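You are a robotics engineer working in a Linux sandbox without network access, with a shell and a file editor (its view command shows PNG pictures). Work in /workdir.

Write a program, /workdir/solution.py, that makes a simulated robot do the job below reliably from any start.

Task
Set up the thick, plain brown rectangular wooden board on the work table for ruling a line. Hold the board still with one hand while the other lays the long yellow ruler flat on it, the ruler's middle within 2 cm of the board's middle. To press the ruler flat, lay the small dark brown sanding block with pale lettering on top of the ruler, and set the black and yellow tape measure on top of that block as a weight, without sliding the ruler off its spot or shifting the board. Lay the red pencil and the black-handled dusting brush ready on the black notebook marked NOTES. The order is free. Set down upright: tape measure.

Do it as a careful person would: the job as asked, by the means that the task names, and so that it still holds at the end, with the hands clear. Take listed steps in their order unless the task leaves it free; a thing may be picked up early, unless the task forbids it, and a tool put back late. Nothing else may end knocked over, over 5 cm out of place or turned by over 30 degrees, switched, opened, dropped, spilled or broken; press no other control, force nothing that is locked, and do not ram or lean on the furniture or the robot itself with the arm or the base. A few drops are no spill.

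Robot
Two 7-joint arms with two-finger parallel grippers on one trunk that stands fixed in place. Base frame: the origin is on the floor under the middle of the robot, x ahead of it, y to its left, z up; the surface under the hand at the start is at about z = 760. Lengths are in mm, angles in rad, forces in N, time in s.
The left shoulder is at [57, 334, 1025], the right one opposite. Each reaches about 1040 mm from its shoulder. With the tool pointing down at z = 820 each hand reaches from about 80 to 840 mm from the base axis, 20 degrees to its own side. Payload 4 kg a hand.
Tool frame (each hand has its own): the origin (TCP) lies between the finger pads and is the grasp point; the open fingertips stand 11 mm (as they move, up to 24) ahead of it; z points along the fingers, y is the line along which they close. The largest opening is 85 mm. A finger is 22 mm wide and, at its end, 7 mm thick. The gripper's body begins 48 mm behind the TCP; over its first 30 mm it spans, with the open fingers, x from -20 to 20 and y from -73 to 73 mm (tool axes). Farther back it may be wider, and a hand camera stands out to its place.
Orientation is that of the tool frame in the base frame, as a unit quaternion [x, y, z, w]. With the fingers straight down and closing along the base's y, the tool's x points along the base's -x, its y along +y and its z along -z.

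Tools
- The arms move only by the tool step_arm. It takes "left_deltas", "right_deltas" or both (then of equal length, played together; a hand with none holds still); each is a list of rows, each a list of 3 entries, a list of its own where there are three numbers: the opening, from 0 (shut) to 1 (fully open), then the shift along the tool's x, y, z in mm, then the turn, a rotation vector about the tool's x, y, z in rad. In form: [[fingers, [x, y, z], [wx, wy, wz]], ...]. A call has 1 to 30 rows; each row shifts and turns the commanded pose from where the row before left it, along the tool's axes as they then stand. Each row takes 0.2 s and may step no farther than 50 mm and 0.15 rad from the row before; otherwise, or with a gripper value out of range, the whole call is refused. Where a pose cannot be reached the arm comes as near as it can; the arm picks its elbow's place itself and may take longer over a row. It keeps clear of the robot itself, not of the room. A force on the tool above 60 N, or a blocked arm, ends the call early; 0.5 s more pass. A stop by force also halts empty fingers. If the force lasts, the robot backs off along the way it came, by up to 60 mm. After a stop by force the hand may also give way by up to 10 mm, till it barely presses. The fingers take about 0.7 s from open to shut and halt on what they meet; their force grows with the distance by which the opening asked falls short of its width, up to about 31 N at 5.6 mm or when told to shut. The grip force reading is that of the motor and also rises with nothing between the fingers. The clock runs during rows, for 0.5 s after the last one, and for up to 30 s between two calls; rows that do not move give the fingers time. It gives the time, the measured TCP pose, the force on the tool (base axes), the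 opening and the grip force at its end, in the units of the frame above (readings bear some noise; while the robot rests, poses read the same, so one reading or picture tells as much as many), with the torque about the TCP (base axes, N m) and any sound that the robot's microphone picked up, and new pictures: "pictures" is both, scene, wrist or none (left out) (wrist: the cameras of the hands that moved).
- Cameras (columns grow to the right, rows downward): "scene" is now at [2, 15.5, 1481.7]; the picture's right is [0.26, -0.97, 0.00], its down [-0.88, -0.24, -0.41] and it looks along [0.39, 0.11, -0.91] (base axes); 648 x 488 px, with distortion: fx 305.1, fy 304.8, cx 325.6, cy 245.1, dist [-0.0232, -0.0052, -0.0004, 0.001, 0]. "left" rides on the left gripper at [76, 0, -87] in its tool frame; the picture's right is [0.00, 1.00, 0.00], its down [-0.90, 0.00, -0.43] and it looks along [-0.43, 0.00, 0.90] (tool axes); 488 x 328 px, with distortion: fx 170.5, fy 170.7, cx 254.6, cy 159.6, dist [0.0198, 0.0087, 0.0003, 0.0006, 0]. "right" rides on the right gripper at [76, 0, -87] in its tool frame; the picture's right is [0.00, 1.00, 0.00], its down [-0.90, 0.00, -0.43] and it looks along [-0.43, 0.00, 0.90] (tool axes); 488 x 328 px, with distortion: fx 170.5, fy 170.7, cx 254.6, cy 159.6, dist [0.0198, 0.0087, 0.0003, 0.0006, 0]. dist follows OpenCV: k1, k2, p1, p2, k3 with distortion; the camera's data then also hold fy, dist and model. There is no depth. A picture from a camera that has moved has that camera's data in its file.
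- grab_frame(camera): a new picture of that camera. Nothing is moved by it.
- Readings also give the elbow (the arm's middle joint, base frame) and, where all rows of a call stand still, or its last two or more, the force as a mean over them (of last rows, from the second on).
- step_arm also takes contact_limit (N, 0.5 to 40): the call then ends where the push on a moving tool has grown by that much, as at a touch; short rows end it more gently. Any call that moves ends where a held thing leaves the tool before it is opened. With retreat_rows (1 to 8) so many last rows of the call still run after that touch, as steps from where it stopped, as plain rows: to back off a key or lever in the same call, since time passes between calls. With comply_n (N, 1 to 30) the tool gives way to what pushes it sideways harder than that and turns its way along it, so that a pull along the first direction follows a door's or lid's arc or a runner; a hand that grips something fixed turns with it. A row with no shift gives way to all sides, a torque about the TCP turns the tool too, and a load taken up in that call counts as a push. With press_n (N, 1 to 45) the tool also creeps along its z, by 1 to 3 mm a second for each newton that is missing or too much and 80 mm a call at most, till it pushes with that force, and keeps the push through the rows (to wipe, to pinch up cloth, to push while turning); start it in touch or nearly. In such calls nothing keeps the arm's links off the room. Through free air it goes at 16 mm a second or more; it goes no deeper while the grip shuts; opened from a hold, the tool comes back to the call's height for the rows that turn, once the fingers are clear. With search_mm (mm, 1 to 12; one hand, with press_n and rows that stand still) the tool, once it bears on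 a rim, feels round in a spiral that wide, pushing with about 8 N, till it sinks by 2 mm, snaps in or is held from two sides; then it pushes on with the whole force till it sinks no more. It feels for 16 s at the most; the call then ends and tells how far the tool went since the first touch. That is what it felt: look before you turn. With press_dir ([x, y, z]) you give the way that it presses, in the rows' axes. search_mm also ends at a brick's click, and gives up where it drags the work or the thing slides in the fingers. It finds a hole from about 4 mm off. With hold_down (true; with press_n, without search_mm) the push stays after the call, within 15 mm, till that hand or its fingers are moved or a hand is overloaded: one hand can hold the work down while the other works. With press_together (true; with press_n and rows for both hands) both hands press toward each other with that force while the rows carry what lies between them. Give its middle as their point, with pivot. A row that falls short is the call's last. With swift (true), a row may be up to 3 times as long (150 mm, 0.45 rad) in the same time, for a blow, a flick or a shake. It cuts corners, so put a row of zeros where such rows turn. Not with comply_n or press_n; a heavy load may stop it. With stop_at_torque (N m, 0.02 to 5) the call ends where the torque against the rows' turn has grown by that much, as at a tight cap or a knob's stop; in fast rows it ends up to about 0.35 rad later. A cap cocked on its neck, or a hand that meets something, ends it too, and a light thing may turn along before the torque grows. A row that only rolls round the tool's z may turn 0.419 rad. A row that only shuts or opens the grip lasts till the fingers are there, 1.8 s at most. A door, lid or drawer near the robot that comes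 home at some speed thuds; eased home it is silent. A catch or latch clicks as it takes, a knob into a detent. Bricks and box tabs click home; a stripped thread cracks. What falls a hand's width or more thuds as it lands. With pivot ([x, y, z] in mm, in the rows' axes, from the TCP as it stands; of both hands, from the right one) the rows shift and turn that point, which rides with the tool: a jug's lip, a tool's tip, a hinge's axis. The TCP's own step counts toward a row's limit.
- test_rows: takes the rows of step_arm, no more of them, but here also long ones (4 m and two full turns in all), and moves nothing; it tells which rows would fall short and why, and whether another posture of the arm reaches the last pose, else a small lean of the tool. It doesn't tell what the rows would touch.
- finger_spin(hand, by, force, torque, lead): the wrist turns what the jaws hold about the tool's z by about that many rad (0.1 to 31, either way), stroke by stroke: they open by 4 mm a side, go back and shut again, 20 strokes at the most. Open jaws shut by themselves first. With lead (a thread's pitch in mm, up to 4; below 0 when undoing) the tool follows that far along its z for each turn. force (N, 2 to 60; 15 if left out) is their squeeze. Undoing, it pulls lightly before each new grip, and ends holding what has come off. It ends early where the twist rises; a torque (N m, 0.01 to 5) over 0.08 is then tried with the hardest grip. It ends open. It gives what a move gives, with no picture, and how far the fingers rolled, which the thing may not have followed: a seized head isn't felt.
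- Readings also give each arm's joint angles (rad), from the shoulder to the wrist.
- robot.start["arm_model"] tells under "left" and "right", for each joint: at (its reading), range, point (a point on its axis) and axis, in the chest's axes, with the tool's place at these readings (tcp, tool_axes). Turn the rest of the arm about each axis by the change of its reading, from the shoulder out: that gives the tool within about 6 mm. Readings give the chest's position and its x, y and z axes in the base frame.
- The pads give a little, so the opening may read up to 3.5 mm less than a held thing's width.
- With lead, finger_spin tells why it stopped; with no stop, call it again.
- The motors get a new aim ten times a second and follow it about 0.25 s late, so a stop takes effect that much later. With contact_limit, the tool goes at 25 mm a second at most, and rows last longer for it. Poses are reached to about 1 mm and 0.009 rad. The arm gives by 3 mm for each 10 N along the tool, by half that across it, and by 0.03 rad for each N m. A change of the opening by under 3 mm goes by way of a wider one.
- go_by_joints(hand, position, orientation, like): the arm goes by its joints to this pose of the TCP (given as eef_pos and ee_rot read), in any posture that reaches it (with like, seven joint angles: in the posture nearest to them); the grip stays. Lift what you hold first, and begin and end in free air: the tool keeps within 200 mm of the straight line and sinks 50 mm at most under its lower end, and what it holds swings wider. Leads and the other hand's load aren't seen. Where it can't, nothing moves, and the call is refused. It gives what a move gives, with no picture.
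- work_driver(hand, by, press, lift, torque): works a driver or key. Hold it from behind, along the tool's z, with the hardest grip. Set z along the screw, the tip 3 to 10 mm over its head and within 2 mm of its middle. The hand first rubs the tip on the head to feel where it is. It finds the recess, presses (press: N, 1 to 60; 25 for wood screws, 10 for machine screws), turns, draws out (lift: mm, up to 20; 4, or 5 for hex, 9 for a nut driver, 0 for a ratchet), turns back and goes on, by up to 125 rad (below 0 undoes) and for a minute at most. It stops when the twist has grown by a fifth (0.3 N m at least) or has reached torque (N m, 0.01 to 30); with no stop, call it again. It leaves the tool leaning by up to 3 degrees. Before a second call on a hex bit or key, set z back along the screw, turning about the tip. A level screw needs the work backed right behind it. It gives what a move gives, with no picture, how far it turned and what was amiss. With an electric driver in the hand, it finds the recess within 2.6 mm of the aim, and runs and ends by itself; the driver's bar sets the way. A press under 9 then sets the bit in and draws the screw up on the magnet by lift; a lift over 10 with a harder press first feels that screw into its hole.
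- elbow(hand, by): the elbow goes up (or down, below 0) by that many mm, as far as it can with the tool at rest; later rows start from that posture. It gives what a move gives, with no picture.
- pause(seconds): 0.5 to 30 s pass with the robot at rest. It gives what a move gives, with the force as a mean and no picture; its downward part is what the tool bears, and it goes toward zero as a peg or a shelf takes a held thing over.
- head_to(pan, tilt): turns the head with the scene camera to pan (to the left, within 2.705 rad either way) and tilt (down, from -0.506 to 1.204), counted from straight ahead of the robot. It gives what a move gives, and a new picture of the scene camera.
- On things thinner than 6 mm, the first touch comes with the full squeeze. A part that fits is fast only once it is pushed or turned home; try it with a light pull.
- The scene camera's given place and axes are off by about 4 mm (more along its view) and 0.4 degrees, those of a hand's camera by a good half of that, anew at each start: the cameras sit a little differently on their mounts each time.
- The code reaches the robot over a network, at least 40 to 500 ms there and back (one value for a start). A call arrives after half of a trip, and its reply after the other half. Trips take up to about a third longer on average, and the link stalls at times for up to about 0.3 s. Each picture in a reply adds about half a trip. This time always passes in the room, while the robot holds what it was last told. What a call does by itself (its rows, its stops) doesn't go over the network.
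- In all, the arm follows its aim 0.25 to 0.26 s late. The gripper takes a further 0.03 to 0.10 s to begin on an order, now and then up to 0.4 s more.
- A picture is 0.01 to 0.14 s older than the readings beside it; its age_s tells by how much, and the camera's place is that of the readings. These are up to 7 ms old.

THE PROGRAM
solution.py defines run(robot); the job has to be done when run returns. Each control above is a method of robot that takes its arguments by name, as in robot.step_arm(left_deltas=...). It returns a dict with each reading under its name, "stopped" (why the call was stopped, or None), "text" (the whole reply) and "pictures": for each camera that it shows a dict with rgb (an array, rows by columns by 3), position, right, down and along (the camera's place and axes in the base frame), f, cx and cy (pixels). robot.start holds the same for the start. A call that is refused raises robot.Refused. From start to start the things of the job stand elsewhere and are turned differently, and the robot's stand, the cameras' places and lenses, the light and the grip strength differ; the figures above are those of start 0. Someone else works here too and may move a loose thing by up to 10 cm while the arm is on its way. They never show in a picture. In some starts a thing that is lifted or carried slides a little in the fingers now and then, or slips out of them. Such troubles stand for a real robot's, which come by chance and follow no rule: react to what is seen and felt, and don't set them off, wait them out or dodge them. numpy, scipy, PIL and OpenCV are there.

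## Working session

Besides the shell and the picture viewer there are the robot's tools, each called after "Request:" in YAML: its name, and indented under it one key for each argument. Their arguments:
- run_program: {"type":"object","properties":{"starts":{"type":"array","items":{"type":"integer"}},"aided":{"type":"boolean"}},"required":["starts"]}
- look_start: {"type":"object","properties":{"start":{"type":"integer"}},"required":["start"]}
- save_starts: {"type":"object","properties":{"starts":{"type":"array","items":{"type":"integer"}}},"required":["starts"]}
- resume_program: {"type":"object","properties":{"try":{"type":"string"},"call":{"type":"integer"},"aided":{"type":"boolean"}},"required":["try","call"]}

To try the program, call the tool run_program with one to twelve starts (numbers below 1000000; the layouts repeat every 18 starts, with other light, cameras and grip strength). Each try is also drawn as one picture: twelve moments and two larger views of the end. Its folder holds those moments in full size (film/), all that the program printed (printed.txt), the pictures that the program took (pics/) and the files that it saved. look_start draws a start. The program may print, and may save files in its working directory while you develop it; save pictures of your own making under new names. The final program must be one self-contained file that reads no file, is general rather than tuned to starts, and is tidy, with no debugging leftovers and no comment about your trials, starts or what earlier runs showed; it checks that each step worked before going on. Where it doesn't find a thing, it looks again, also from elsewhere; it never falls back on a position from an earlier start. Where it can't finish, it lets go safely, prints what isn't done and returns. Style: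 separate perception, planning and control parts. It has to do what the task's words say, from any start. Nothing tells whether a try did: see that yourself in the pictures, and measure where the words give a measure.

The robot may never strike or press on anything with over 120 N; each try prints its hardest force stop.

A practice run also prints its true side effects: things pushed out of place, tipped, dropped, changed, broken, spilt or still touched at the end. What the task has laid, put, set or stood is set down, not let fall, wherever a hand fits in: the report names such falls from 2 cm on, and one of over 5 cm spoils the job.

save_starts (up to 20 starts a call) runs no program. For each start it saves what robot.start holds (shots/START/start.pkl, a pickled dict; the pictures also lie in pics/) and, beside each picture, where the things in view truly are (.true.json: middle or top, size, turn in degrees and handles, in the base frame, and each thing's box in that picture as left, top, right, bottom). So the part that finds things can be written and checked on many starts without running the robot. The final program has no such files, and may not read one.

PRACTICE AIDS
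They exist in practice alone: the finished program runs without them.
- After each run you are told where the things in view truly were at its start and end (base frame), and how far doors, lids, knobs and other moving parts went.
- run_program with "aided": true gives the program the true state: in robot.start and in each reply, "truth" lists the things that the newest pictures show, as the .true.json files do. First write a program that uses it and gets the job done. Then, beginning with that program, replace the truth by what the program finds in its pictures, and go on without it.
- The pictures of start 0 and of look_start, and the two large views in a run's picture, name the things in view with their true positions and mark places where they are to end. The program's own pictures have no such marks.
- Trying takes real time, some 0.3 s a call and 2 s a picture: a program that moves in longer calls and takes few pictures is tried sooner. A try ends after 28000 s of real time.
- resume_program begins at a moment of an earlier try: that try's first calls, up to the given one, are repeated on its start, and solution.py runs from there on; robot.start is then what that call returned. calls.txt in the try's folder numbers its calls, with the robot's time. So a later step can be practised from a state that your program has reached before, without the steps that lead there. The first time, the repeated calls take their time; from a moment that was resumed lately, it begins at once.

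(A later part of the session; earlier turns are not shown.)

Request:
run_program:
  starts: [1,3,4,5,6,7,9,10]
  aided: true

```text
start 1: the program ran to its end; ended at 220 s after 107 calls; force stops 0; side effects: none; picture: runs/017_start1/film.png
truly, at the start (base frame, mm): ruler middle [418.0, 381.0, 761.0], turned -90.0 degrees; mahogany blank middle [469.0, 110.0, 775.0], turned 96.0 degrees; sanding block middle [885.0, -430.0, 766.0], turned -86.0 degrees; tape measure middle [338.0, 209.0, 793.0], turned -166.0 degrees; pencil middle [384.0, -145.0, 764.0], turned 2.0 degrees; notebook middle [434.0, -281.0, 766.0], turned -107.0 degrees; dusting brush middle [747.0, 7.0, 771.0], turned -15.0 degrees; wrench case lid middle [720.0, 207.0, 765.0], turned to 180.0 degrees (shut 0.0, open 180.0); guitar pick middle [719.0, 213.0, 764.0], turned -85.0 degrees; long hex key middle [735.0, 183.0, 766.0], turned -67.0 degrees; sanitiser lid middle [704.0, 324.0, 781.0], turned to -0.0 degrees (shut 0.0, open 100.0); long hex bit middle [775.0, 180.0, 783.0], turned -90.0 degrees; long hex bit middle [783.0, 180.0, 783.0], turned -90.0 degrees; sanitiser box middle [707.0, 324.0, 765.0], turned -90.0 degrees; long hex bit middle [791.0, 180.0, 783.0], turned -90.0 degrees; sanitiser start button middle [732.0, 326.0, 787.0], slid to -0.0 (shut 0.0, open 1.0)
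truly, at the end (base frame, mm): ruler middle [466.0, 106.0, 791.0], turned -84.0 degrees; mahogany blank middle [469.0, 110.0, 775.0], turned 96.0 degrees; sanding block middle [470.0, 107.0, 799.0], turned 5.0 degrees; tape measure middle [473.0, 109.0, 839.0], turned -85.0 degrees; pencil middle [429.0, -310.0, 777.0], turned -17.0 degrees; notebook middle [434.0, -281.0, 766.0], turned -107.0 degrees; dusting brush middle [443.0, -261.0, 784.0], turned -17.0 degrees
truly, parts that move: wrench case lid turns from 0 (shut) to 180 (open) degrees: 180 at the start, 180 to 180 on the way, 180 at the end; sanitiser lid turns from 0 (shut) to 100 (open) degrees: -0 at the start, -0 to -0 on the way, -0 at the end; sanitiser start button slides from 0 (shut) to 1 (open) mm: -0 at the start, -0 to -0 on the way, -0 at the end; oil spray button slides from 0 (shut) to 5 (open) mm: -0 at the start, -0 to -0 on the way, -0 at the end; winder chuck turns from 0 (shut) to 360 (open) degrees: -0 at the start, -0 to -0 on the way, -0 at the end; file case lid turns from 0 (shut) to 180 (open) degrees: 180 at the start, 180 to 180 on the way, 180 at the end; sixth tuning peg turns from 0 (shut) to 360 (open) degrees: 0 at the start, 0 to 0 on the way, 0 at the end; fifth tuning peg turns from 0 (shut) to 360 (open) degrees: 0 at the start, 0 to 0 on the way, 0 at the end
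Done.

start 3: the program ran to its end; ended at 435 s after 192 calls; force stops 1, the hardest at 65 N; side effects: none; picture: runs/017_start3/film.png
truly, at the start (base frame, mm): ruler middle [276.0, 382.0, 761.0], turned -90.0 degrees; mahogany blank middle [283.0, 84.0, 775.0], turned 1.0 degrees; sanding block middle [785.0, -330.0, 766.0], turned -86.0 degrees; tape measure middle [212.0, 235.0, 793.0], turned 170.0 degrees; pencil middle [275.0, -40.0, 764.0], turned 174.0 degrees; notebook middle [330.0, -205.0, 766.0], turned -77.0 degrees; dusting brush middle [647.0, 107.0, 771.0], turned -15.0 degrees; oil spray button middle [661.0, -200.0, 877.0], slid to -0.0 (shut 0.0, open 5.0); fretboard oil bottle middle [661.0, -200.0, 813.0], turned 175.0 degrees; microfibre cloth middle [591.0, -144.0, 778.0], its own corners [[521.0, -85.0, 793.0], [537.0, -217.0, 763.0], [679.0, -158.0, 777.0], [642.0, -93.0, 786.0]], 43% lying open; parts box lid middle [710.0, -188.0, 783.0], turned -84.0 degrees; small parts box middle [710.0, -188.0, 770.0], turned -84.0 degrees; wax block middle [738.0, -215.0, 770.0], turned -90.0 degrees; long hex key middle [635.0, 283.0, 766.0], turned -67.0 degrees; wrench case lid middle [620.0, 307.0, 765.0], turned to 180.0 degrees (shut 0.0, open 180.0); file case lid middle [621.0, -12.0, 763.0], turned to 180.0 degrees (shut 0.0, open 180.0)
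truly, at the end (base frame, mm): ruler middle [276.0, 139.0, 791.0], turned -178.0 degrees; mahogany blank middle [280.0, 137.0, 775.0], turned 1.0 degrees; sanding block middle [275.0, 143.0, 799.0], turned -88.0 degrees; tape measure middle [279.0, 149.0, 839.0], turned -179.0 degrees; pencil middle [340.0, -226.0, 777.0], turned -166.0 degrees; notebook middle [330.0, -205.0, 766.0], turned -77.0 degrees; dusting brush middle [331.0, -176.0, 784.0], turned 12.0 degrees
truly, parts that move: oil spray button slides from 0 (shut) to 5 (open) mm: -0 at the start, -0 to -0 on the way, -0 at the end; wrench case lid turns from 0 (shut) to 180 (open) degrees: 180 at the start, 180 to 180 on the way, 180 at the end; file case lid turns from 0 (shut) to 180 (open) degrees: 180 at the start, 180 to 180 on the way, 180 at the end; sanitiser lid turns from 0 (shut) to 100 (open) degrees: -0 at the start, -0 to -0 on the way, -0 at the end; winder chuck turns from 0 (shut) to 360 (open) degrees: -0 at the start, -0 to -0 on the way, -0 at the end; winder trigger slides from 0 (shut) to 4 (open) mm: -0 at the start, -0 to -0 on the way, -0 at the end; sanitiser start button slides from 0 (shut) to 1 (open) mm: -0 at the start, -0 to -0 on the way, -0 at the end; sixth tuning peg turns from 0 (shut) to 360 (open) degrees: 0 at the start, 0 to 0 on the way, 0 at the end
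Setback: the right hand did not get through.
Setback: the right hand did not get through.
Setback: the right hand did not get through.
Setback: the board has moved.
Setback: the board has moved.
Setback: the right hand did not get through.
Setback: the board has moved.
Done.

start 4: the program ran to its end; ended at 369 s after 193 calls; force stops 0; side effects: none; picture: runs/017_start4/film.png
truly, at the start (base frame, mm): ruler middle [289.0, 564.0, 761.0], turned -90.0 degrees; mahogany blank middle [269.0, 179.0, 775.0], turned 7.0 degrees; sanding block middle [785.0, -280.0, 766.0], turned -86.0 degrees; tape measure middle [395.0, 425.0, 793.0], turned -5.0 degrees; pencil middle [381.0, -37.0, 764.0], turned 94.0 degrees; notebook middle [258.0, -150.0, 766.0], turned 13.0 degrees; dusting brush middle [647.0, 157.0, 771.0], turned -15.0 degrees; oil spray button middle [661.0, -150.0, 877.0], slid to -0.0 (shut 0.0, open 5.0); microfibre cloth middle [591.0, -94.0, 778.0], its own corners [[521.0, -35.0, 793.0], [537.0, -167.0, 763.0], [679.0, -108.0, 777.0], [642.0, -43.0, 786.0]], 43% lying open; fretboard oil bottle middle [661.0, -150.0, 813.0], turned 175.0 degrees; winder chuck middle [604.0, 546.0, 785.0], turned to -0.0 degrees (shut 0.0, open 360.0); tuner power button middle [539.0, 943.0, 795.0], slid to -0.0 (shut 0.0, open 2.0); grey table runner middle [587.0, 520.0, 761.0], turned -93.0 degrees; bench tuner middle [510.0, 975.0, 777.0], turned -82.0 degrees; string winder middle [676.0, 590.0, 784.0], turned 78.0 degrees; sanitiser lid middle [603.0, 474.0, 781.0], turned to -0.0 degrees (shut 0.0, open 100.0)
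truly, at the end (base frame, mm): ruler middle [277.0, 179.0, 791.0], turned -174.0 degrees; mahogany blank middle [269.0, 179.0, 775.0], turned 7.0 degrees; sanding block middle [279.0, 181.0, 799.0], turned -83.0 degrees; tape measure middle [283.0, 182.0, 839.0], turned 7.0 degrees; pencil middle [232.0, -157.0, 777.0], turned 103.0 degrees; notebook middle [258.0, -150.0, 766.0], turned 13.0 degrees; dusting brush middle [290.0, -148.0, 784.0], turned -77.0 degrees
truly, parts that move: oil spray button slides from 0 (shut) to 5 (open) mm: -0 at the start, -0 to -0 on the way, -0 at the end; winder chuck turns from 0 (shut) to 360 (open) degrees: -0 at the start, -0 to -0 on the way, -0 at the end; tuner power button slides from 0 (shut) to 2 (open) mm: -0 at the start, -0 to -0 on the way, -0 at the end; sanitiser lid turns from 0 (shut) to 100 (open) degrees: -0 at the start, -0 to -0 on the way, -0 at the end; file case lid turns from 0 (shut) to 180 (open) degrees: 180 at the start, 180 to 180 on the way, 180 at the end; sanitiser start button slides from 0 (shut) to 1 (open) mm: -0 at the start, -0 to -0 on the way, -0 at the end; winder trigger slides from 0 (shut) to 4 (open) mm: -0 at the start, -0 to -0 on the way, -0 at the end; wrench case lid turns from 0 (shut) to 180 (open) degrees: 180 at the start, 180 to 180 on the way, 180 at the end
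Setback: the board is out of reach.
Setback: the board is out of reach.
Setback: the board is out of reach.
Setback: the board is out of reach.
Setback: the board is out of reach.
Setback: the board is out of reach.
Done.

start 5: the program ran to its end; ended at 252 s after 119 calls; force stops 0; side effects: none; picture: runs/017_start5/film.png
truly, at the start (base frame, mm): ruler middle [246.0, 437.0, 761.0], turned -90.0 degrees; mahogany blank middle [336.0, 160.0, 775.0], turned -172.0 degrees; sanding block middle [835.0, -280.0, 766.0], turned -86.0 degrees; tape measure middle [450.0, 424.0, 793.0], turned -36.0 degrees; pencil middle [326.0, -71.0, 764.0], turned 78.0 degrees; notebook middle [454.0, -151.0, 766.0], turned -9.0 degrees; dusting brush middle [697.0, 157.0, 771.0], turned -15.0 degrees; oil spray button middle [710.0, -150.0, 877.0], slid to -0.0 (shut 0.0, open 5.0); microfibre cloth middle [641.0, -94.0, 778.0], its own corners [[571.0, -35.0, 793.0], [587.0, -167.0, 763.0], [728.0, -109.0, 777.0], [692.0, -43.0, 786.0]], 43% lying open; fretboard oil bottle middle [710.0, -150.0, 813.0], turned 175.0 degrees; long hex key middle [685.0, 333.0, 766.0], turned -67.0 degrees; parts box lid middle [760.0, -138.0, 783.0], turned -84.0 degrees; wrench case lid middle [670.0, 357.0, 765.0], turned to 180.0 degrees (shut 0.0, open 180.0); guitar pick middle [669.0, 363.0, 764.0], turned -85.0 degrees; small parts box middle [760.0, -138.0, 770.0], turned -84.0 degrees; long hex bit middle [725.0, 330.0, 783.0], turned -90.0 degrees
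truly, at the end (base frame, mm): ruler middle [336.0, 161.0, 791.0], turned -172.0 degrees; mahogany blank middle [336.0, 160.0, 775.0], turned -172.0 degrees; sanding block middle [335.0, 160.0, 799.0], turned -82.0 degrees; tape measure middle [337.0, 162.0, 839.0], turned 9.0 degrees; pencil middle [430.0, -149.0, 777.0], turned 81.0 degrees; notebook middle [454.0, -151.0, 766.0], turned -9.0 degrees; dusting brush middle [483.0, -160.0, 784.0], turned -99.0 degrees
truly, parts that move: oil spray button slides from 0 (shut) to 5 (open) mm: -0 at the start, -0 to -0 on the way, -0 at the end; wrench case lid turns from 0 (shut) to 180 (open) degrees: 180 at the start, 180 to 180 on the way, 180 at the end; file case lid turns from 0 (shut) to 180 (open) degrees: 180 at the start, 180 to 180 on the way, 180 at the end; winder chuck turns from 0 (shut) to 360 (open) degrees: -0 at the start, -0 to -0 on the way, -0 at the end; sanitiser lid turns from 0 (shut) to 100 (open) degrees: -0 at the start, -0 to -0 on the way, -0 at the end; sixth tuning peg turns from 0 (shut) to 360 (open) degrees: 0 at the start, 0 to 0 on the way, 0 at the end; fifth tuning peg turns from 0 (shut) to 360 (open) degrees: 0 at the start, 0 to 0 on the way, 0 at the end; fourth tuning peg turns from 0 (shut) to 360 (open) degrees: 0 at the start, 0 to 0 on the way, 0 at the end
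Setback: the pencil has moved.
Done.

start 6: the program ran to its end; ended at 220 s after 107 calls; force stops 0; side effects: none; picture: runs/017_start6/film.png
truly, at the start (base frame, mm): ruler middle [351.0, 556.0, 761.0], turned -90.0 degrees; mahogany blank middle [312.0, 95.0, 775.0], turned 12.0 degrees; sanding block middle [785.0, -280.0, 766.0], turned -86.0 degrees; tape measure middle [331.0, 243.0, 793.0], turned -41.0 degrees; pencil middle [401.0, -13.0, 764.0], turned -179.0 degrees; notebook middle [340.0, -158.0, 766.0], turned -101.0 degrees; dusting brush middle [647.0, 157.0, 771.0], turned -15.0 degrees; oil spray button middle [660.0, -150.0, 877.0], slid to -0.0 (shut 0.0, open 5.0); microfibre cloth middle [591.0, -94.0, 778.0], its own corners [[521.0, -35.0, 793.0], [537.0, -167.0, 763.0], [678.0, -109.0, 777.0], [642.0, -43.0, 786.0]], 43% lying open; fretboard oil bottle middle [660.0, -150.0, 813.0], turned 175.0 degrees; long hex key middle [635.0, 333.0, 766.0], turned -67.0 degrees; wrench case lid middle [620.0, 357.0, 765.0], turned to 180.0 degrees (shut 0.0, open 180.0); long hex bit middle [675.0, 330.0, 783.0], turned -90.0 degrees; guitar pick middle [619.0, 363.0, 764.0], turned -85.0 degrees; long hex bit middle [683.0, 330.0, 783.0], turned -90.0 degrees; long hex bit middle [691.0, 330.0, 783.0], turned -90.0 degrees
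truly, at the end (base frame, mm): ruler middle [308.0, 90.0, 791.0], turned -169.0 degrees; mahogany blank middle [312.0, 95.0, 775.0], turned 12.0 degrees; sanding block middle [307.0, 90.0, 799.0], turned -79.0 degrees; tape measure middle [304.0, 92.0, 839.0], turned 11.0 degrees; pencil middle [361.0, -159.0, 777.0], turned 180.0 degrees; notebook middle [340.0, -158.0, 766.0], turned -101.0 degrees; dusting brush middle [333.0, -206.0, 784.0], turned -11.0 degrees
truly, parts that move: oil spray button slides from 0 (shut) to 5 (open) mm: -0 at the start, -0 to -0 on the way, -0 at the end; wrench case lid turns from 0 (shut) to 180 (open) degrees: 180 at the start, 180 to 180 on the way, 180 at the end; file case lid turns from 0 (shut) to 180 (open) degrees: 180 at the start, 180 to 180 on the way, 180 at the end; sanitiser lid turns from 0 (shut) to 100 (open) degrees: -0 at the start, -0 to -0 on the way, -0 at the end; winder chuck turns from 0 (shut) to 360 (open) degrees: -0 at the start, -0 to -0 on the way, -0 at the end; sanitiser start button slides from 0 (shut) to 1 (open) mm: -0 at the start, -0 to -0 on the way, -0 at the end; winder trigger slides from 0 (shut) to 4 (open) mm: -0 at the start, -0 to -0 on the way, -0 at the end; sixth tuning peg turns from 0 (shut) to 360 (open) degrees: 0 at the start, 0 to 0 on the way, 0 at the end
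Setback: the pencil slipped out of the fingers.
Done.

start 7: the program ran to its end; ended at 359 s after 186 calls; force stops 1, the hardest at 60 N; side effects: none; picture: runs/017_start7/film.png
truly, at the start (base frame, mm): ruler middle [283.0, 403.0, 761.0], turned -90.0 degrees; mahogany blank middle [330.0, 80.0, 775.0], turned -90.0 degrees; sanding block middle [785.0, -330.0, 766.0], turned -86.0 degrees; tape measure middle [389.0, 353.0, 793.0], turned -156.0 degrees; pencil middle [224.0, -57.0, 764.0], turned 98.0 degrees; notebook middle [370.0, -192.0, 766.0], turned 88.0 degrees; dusting brush middle [647.0, 107.0, 771.0], turned -15.0 degrees; oil spray button middle [661.0, -200.0, 877.0], slid to -0.0 (shut 0.0, open 5.0); microfibre cloth middle [591.0, -144.0, 778.0], its own corners [[521.0, -85.0, 793.0], [537.0, -217.0, 763.0], [679.0, -158.0, 777.0], [642.0, -93.0, 786.0]], 43% lying open; fretboard oil bottle middle [661.0, -200.0, 813.0], turned 175.0 degrees; parts box lid middle [710.0, -188.0, 783.0], turned -84.0 degrees; small parts box middle [710.0, -188.0, 770.0], turned -84.0 degrees; long hex key middle [635.0, 283.0, 766.0], turned -67.0 degrees; wrench case lid middle [620.0, 307.0, 765.0], turned to 180.0 degrees (shut 0.0, open 180.0); guitar pick middle [619.0, 314.0, 764.0], turned -85.0 degrees; long hex bit middle [675.0, 280.0, 783.0], turned -90.0 degrees
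truly, at the end (base frame, mm): ruler middle [283.0, 403.0, 761.0], turned -90.0 degrees; mahogany blank middle [255.0, 135.0, 775.0], turned -84.0 degrees; sanding block middle [785.0, -330.0, 766.0], turned -86.0 degrees; tape measure middle [389.0, 353.0, 793.0], turned -156.0 degrees; pencil middle [378.0, -167.0, 777.0], turned 178.0 degrees; notebook middle [370.0, -192.0, 766.0], turned 88.0 degrees; dusting brush middle [376.0, -216.0, 784.0], turned -3.0 degrees
truly, parts that move: oil spray button slides from 0 (shut) to 5 (open) mm: -0 at the start, -0 to -0 on the way, -0 at the end; wrench case lid turns from 0 (shut) to 180 (open) degrees: 180 at the start, 180 to 180 on the way, 180 at the end; file case lid turns from 0 (shut) to 180 (open) degrees: 180 at the start, 180 to 180 on the way, 180 at the end; sanitiser lid turns from 0 (shut) to 100 (open) degrees: -0 at the start, -0 to -0 on the way, -0 at the end; winder chuck turns from 0 (shut) to 360 (open) degrees: -0 at the start, -0 to -0 on the way, -0 at the end
Setback: the fingers did not meet the board.
Setback: the right hand did not get through.
Setback: the left hand did not get through.
Setback: the left hand did not get through.
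Setback: the left hand did not get through.
Setback: the left hand did not get through.
Setback: the left hand did not get through.
Setback: the left hand did not get through.
Setback: the left hand did not get through.
Setback: the left hand did not get through.
Setback: the left hand did not get through.
Setback: the left hand did not get through.
Setback: the left hand did not get through.
Setback: the left hand did not get through.
Setback: the left hand did not get through.
Setback: the left hand did not get through.
Setback: the left hand did not get through.
Setback: the left hand did not get through.
Setback: the left hand did not get through.
Setback: the left hand did not get through.
Setback: the left hand did not get through.
Setback: the left hand did not get through.
Setback: the left hand did not get through.
Setback: the left hand did not get through.
Setback: the left hand did not get through.
Not done: the ruler is not seen to lie on the board.
Not done: the sanding block is not seen to lie on the ruler.
Not done: the tape measure is not seen to lie on the sanding block.

start 9: the program ran to its end; ended at 247 s after 110 calls; force stops 0; side effects: none; picture: runs/017_start9/film.png
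truly, at the start (base frame, mm): ruler middle [219.0, 538.0, 761.0], turned -90.0 degrees; mahogany blank middle [273.0, 156.0, 775.0], turned 157.0 degrees; sanding block middle [785.0, -280.0, 766.0], turned -86.0 degrees; tape measure middle [364.0, 484.0, 793.0], turned -24.0 degrees; pencil middle [320.0, -10.0, 764.0], turned 0.0 degrees; notebook middle [357.0, -157.0, 766.0], turned -14.0 degrees; dusting brush middle [647.0, 157.0, 771.0], turned -15.0 degrees; oil spray button middle [660.0, -150.0, 877.0], slid to -0.0 (shut 0.0, open 5.0); microfibre cloth middle [591.0, -94.0, 778.0], its own corners [[521.0, -35.0, 793.0], [537.0, -167.0, 763.0], [678.0, -109.0, 777.0], [642.0, -43.0, 786.0]], 43% lying open; fretboard oil bottle middle [660.0, -150.0, 813.0], turned 175.0 degrees; file case lid middle [621.0, 38.0, 763.0], turned to 180.0 degrees (shut 0.0, open 180.0); long hex key middle [635.0, 333.0, 766.0], turned -67.0 degrees; wrench case lid middle [620.0, 357.0, 765.0], turned to 180.0 degrees (shut 0.0, open 180.0); guitar pick middle [619.0, 363.0, 764.0], turned -85.0 degrees; long hex bit middle [675.0, 330.0, 783.0], turned -90.0 degrees; long hex bit middle [683.0, 330.0, 783.0], turned -90.0 degrees
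truly, at the end (base frame, mm): ruler middle [270.0, 159.0, 791.0], turned 172.0 degrees; mahogany blank middle [273.0, 156.0, 775.0], turned 157.0 degrees; sanding block middle [269.0, 155.0, 799.0], turned -98.0 degrees; tape measure middle [261.0, 158.0, 839.0], turned -8.0 degrees; pencil middle [331.0, -148.0, 777.0], turned 75.0 degrees; notebook middle [357.0, -157.0, 766.0], turned -14.0 degrees; dusting brush middle [384.0, -165.0, 784.0], turned -104.0 degrees
truly, parts that move: oil spray button slides from 0 (shut) to 5 (open) mm: -0 at the start, -0 to -0 on the way, -0 at the end; file case lid turns from 0 (shut) to 180 (open) degrees: 180 at the start, 180 to 180 on the way, 180 at the end; wrench case lid turns from 0 (shut) to 180 (open) degrees: 180 at the start, 180 to 180 on the way, 180 at the end; winder chuck turns from 0 (shut) to 360 (open) degrees: -0 at the start, -0 to -0 on the way, -0 at the end; sanitiser lid turns from 0 (shut) to 100 (open) degrees: -0 at the start, -0 to -0 on the way, -0 at the end; sixth tuning peg turns from 0 (shut) to 360 (open) degrees: 0 at the start, 0 to 0 on the way, 0 at the end; fourth tuning peg turns from 0 (shut) to 360 (open) degrees: 0 at the start, 0 to 0 on the way, 0 at the end; second tuning peg turns from 0 (shut) to 360 (open) degrees: 0 at the start, 0 to 0 on the way, 0 at the end
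Done.

start 10: the program ran to its end; ended at 175 s after 103 calls; force stops 0; side effects: ruler was let fall 5 cm into its place; picture: runs/017_start10/film.png
truly, at the start (base frame, mm): ruler middle [309.0, 332.0, 761.0], turned -90.0 degrees; mahogany blank middle [385.0, 44.0, 775.0], turned 81.0 degrees; sanding block middle [885.0, -430.0, 766.0], turned -86.0 degrees; tape measure middle [439.0, 317.0, 793.0], turned -107.0 degrees; pencil middle [299.0, -206.0, 764.0], turned -94.0 degrees; notebook middle [490.0, -216.0, 766.0], turned 33.0 degrees; dusting brush middle [747.0, 7.0, 771.0], turned -15.0 degrees; oil spray button middle [760.0, -300.0, 877.0], slid to -0.0 (shut 0.0, open 5.0); microfibre cloth middle [691.0, -244.0, 778.0], its own corners [[621.0, -185.0, 793.0], [637.0, -317.0, 763.0], [778.0, -259.0, 777.0], [742.0, -193.0, 786.0]], 43% lying open; fretboard oil bottle middle [760.0, -300.0, 813.0], turned 175.0 degrees; parts box lid middle [810.0, -288.0, 783.0], turned -84.0 degrees; small parts box middle [810.0, -288.0, 770.0], turned -84.0 degrees; wax block middle [838.0, -315.0, 770.0], turned -90.0 degrees; file case lid middle [721.0, -112.0, 763.0], turned to 180.0 degrees (shut 0.0, open 180.0); wrench case lid middle [720.0, 207.0, 765.0], turned to 180.0 degrees (shut 0.0, open 180.0); guitar pick middle [719.0, 213.0, 764.0], turned -85.0 degrees
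truly, at the end (base frame, mm): ruler middle [329.0, 315.0, 761.0], turned -90.0 degrees; mahogany blank middle [385.0, 44.0, 775.0], turned 81.0 degrees; sanding block middle [885.0, -430.0, 766.0], turned -86.0 degrees; tape measure middle [439.0, 317.0, 793.0], turned -107.0 degrees; pencil middle [473.0, -226.0, 777.0], turned -57.0 degrees; notebook middle [490.0, -216.0, 766.0], turned 33.0 degrees; dusting brush middle [519.0, -207.0, 784.0], turned -58.0 degrees
truly, parts that move: oil spray button slides from 0 (shut) to 5 (open) mm: -0 at the start, -0 to -0 on the way, -0 at the end; file case lid turns from 0 (shut) to 180 (open) degrees: 180 at the start, 180 to 180 on the way, 180 at the end; wrench case lid turns from 0 (shut) to 180 (open) degrees: 180 at the start, 180 to 180 on the way, 180 at the end; sanitiser lid turns from 0 (shut) to 100 (open) degrees: -0 at the start, -0 to -0 on the way, -0 at the end; sanitiser start button slides from 0 (shut) to 1 (open) mm: -0 at the start, -0 to -0 on the way, -0 at the end; winder chuck turns from 0 (shut) to 360 (open) degrees: -0 at the start, -0 to -0 on the way, -0 at the end
Setback: the pencil slipped out of the fingers.
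Setback: the ruler slipped out of the fingers.
Setback: the right hand did not get through.
Setback: the left hand did not get through.
Setback: the left hand did not get through.
Setback: the left hand did not get through.
Setback: the left hand did not get through.
Setback: the left hand did not get through.
Setback: the left hand did not get through.
Setback: the left hand did not get through.
Not done: the ruler is not seen to lie on the board.
Not done: the sanding block is not seen to lie on the ruler.
Not done: the tape measure is not seen to lie on the sanding block.
```

```bash
cd /workdir; ls; ls runs | tail -20; wc -l src/*.py; cat dev/build.sh; cat dev/sum.sh; cat dev/odd.py
```

```text
dev
pics
runs
shots
solution.py
src
start0
view
011_start43
011_start44
011_start45
011_start46
012_start0
013_start0
013_start4
014_start0
015_start0
016_start0
016_start2
016_start8
017_start1
017_start10
017_start3
017_start4
017_start5
017_start6
017_start7
017_start9
   56 src/d_tail.py
  254 src/p1_model.py
  525 src/p2_perception.py
  349 src/p3_planning.py
  126 src/p4_control.py
  359 src/p5_job.py
  133 src/t5_job.py
   28 src/x_collect.py
   17 src/x_reach.py
   23 src/x_ruler.py
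 1870 total
#!/bin/sh
# build.sh [final]
cd /workdir; cat src/p1_model.py src/p2_perception.py src/p3_planning.py src/p4_control.py src/p5_job.py > dev/lib.py
if [ "$1" = final ]; then cp dev/lib.py solution.py; else cat dev/lib.py src/d_tail.py > solution.py; fi
python3 -c "import ast;ast.parse(open('solution.py').read())"
#!/bin/sh
# short account of runs: plans, setbacks, odd sightings
cd /workdir
for d in runs/$1*; do echo "== $d"; grep -E "PLAN|PRINT|CANNOT|SHORT|POSTURE|SOUND|FIND|PUT_ASIDE|Error|  File" $d/log.txt | cut -c1-${2:-130}; done
"""Prints the events and the doubtful sightings of runs."""
import sys,glob,re
for f in sorted(glob.glob(f'/workdir/runs/{sys.argv[1]}*/log.txt')):
    print('==',f.split('/')[-2]); pic=''
    for l in open(f):
        l=l.rstrip(); m=re.search(r'(near|any ) .* sc ([\d.]+) seen ([\d.]+) fit ([\d.]+)(?: ERR \[ *(\S+) +(\S+) *\] (\S+))?',l)
        if ' pic ' in l: pic=' '.join(l.split()[-2:])
        odd=re.search('PRINT|CANNOT|SHORT|POSTURE|SOUND|FIND|PUT_ASIDE|Error|  File|MISSED',l) and 'Done' not in l
        if m:
            lim=22 if 'scene' in pic else 8.5
            odd=float(m[4])<0.8 or float(m[3])<0.47 or (m[5] and (max(abs(float(m[5]))-5*('pencil' in l),abs(float(m[6])))>lim or abs(float(m[7]))>12))
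            l+=' @'+pic
        t=re.search(r'touch \w+ (\S+)',l)
        if t: odd=t[1]=='None' or abs(float(t[1]))>3.5
        t=re.search(r'inhand \[ *(\S+) +(\S+) *\] (\S+) tilt (\S+)',l)
        if t: odd=abs(float(t[3]))>4.5 or float(t[4])>3 or abs(float(t[1]))>10
        t=re.search(r'path \d+ top (\d+)',l)
        if t: odd=int(t[1])>100
        if odd: print(re.sub(' +',' ',l)[:int(sys.argv[2]) if len(sys.argv)>2 else 150])
```

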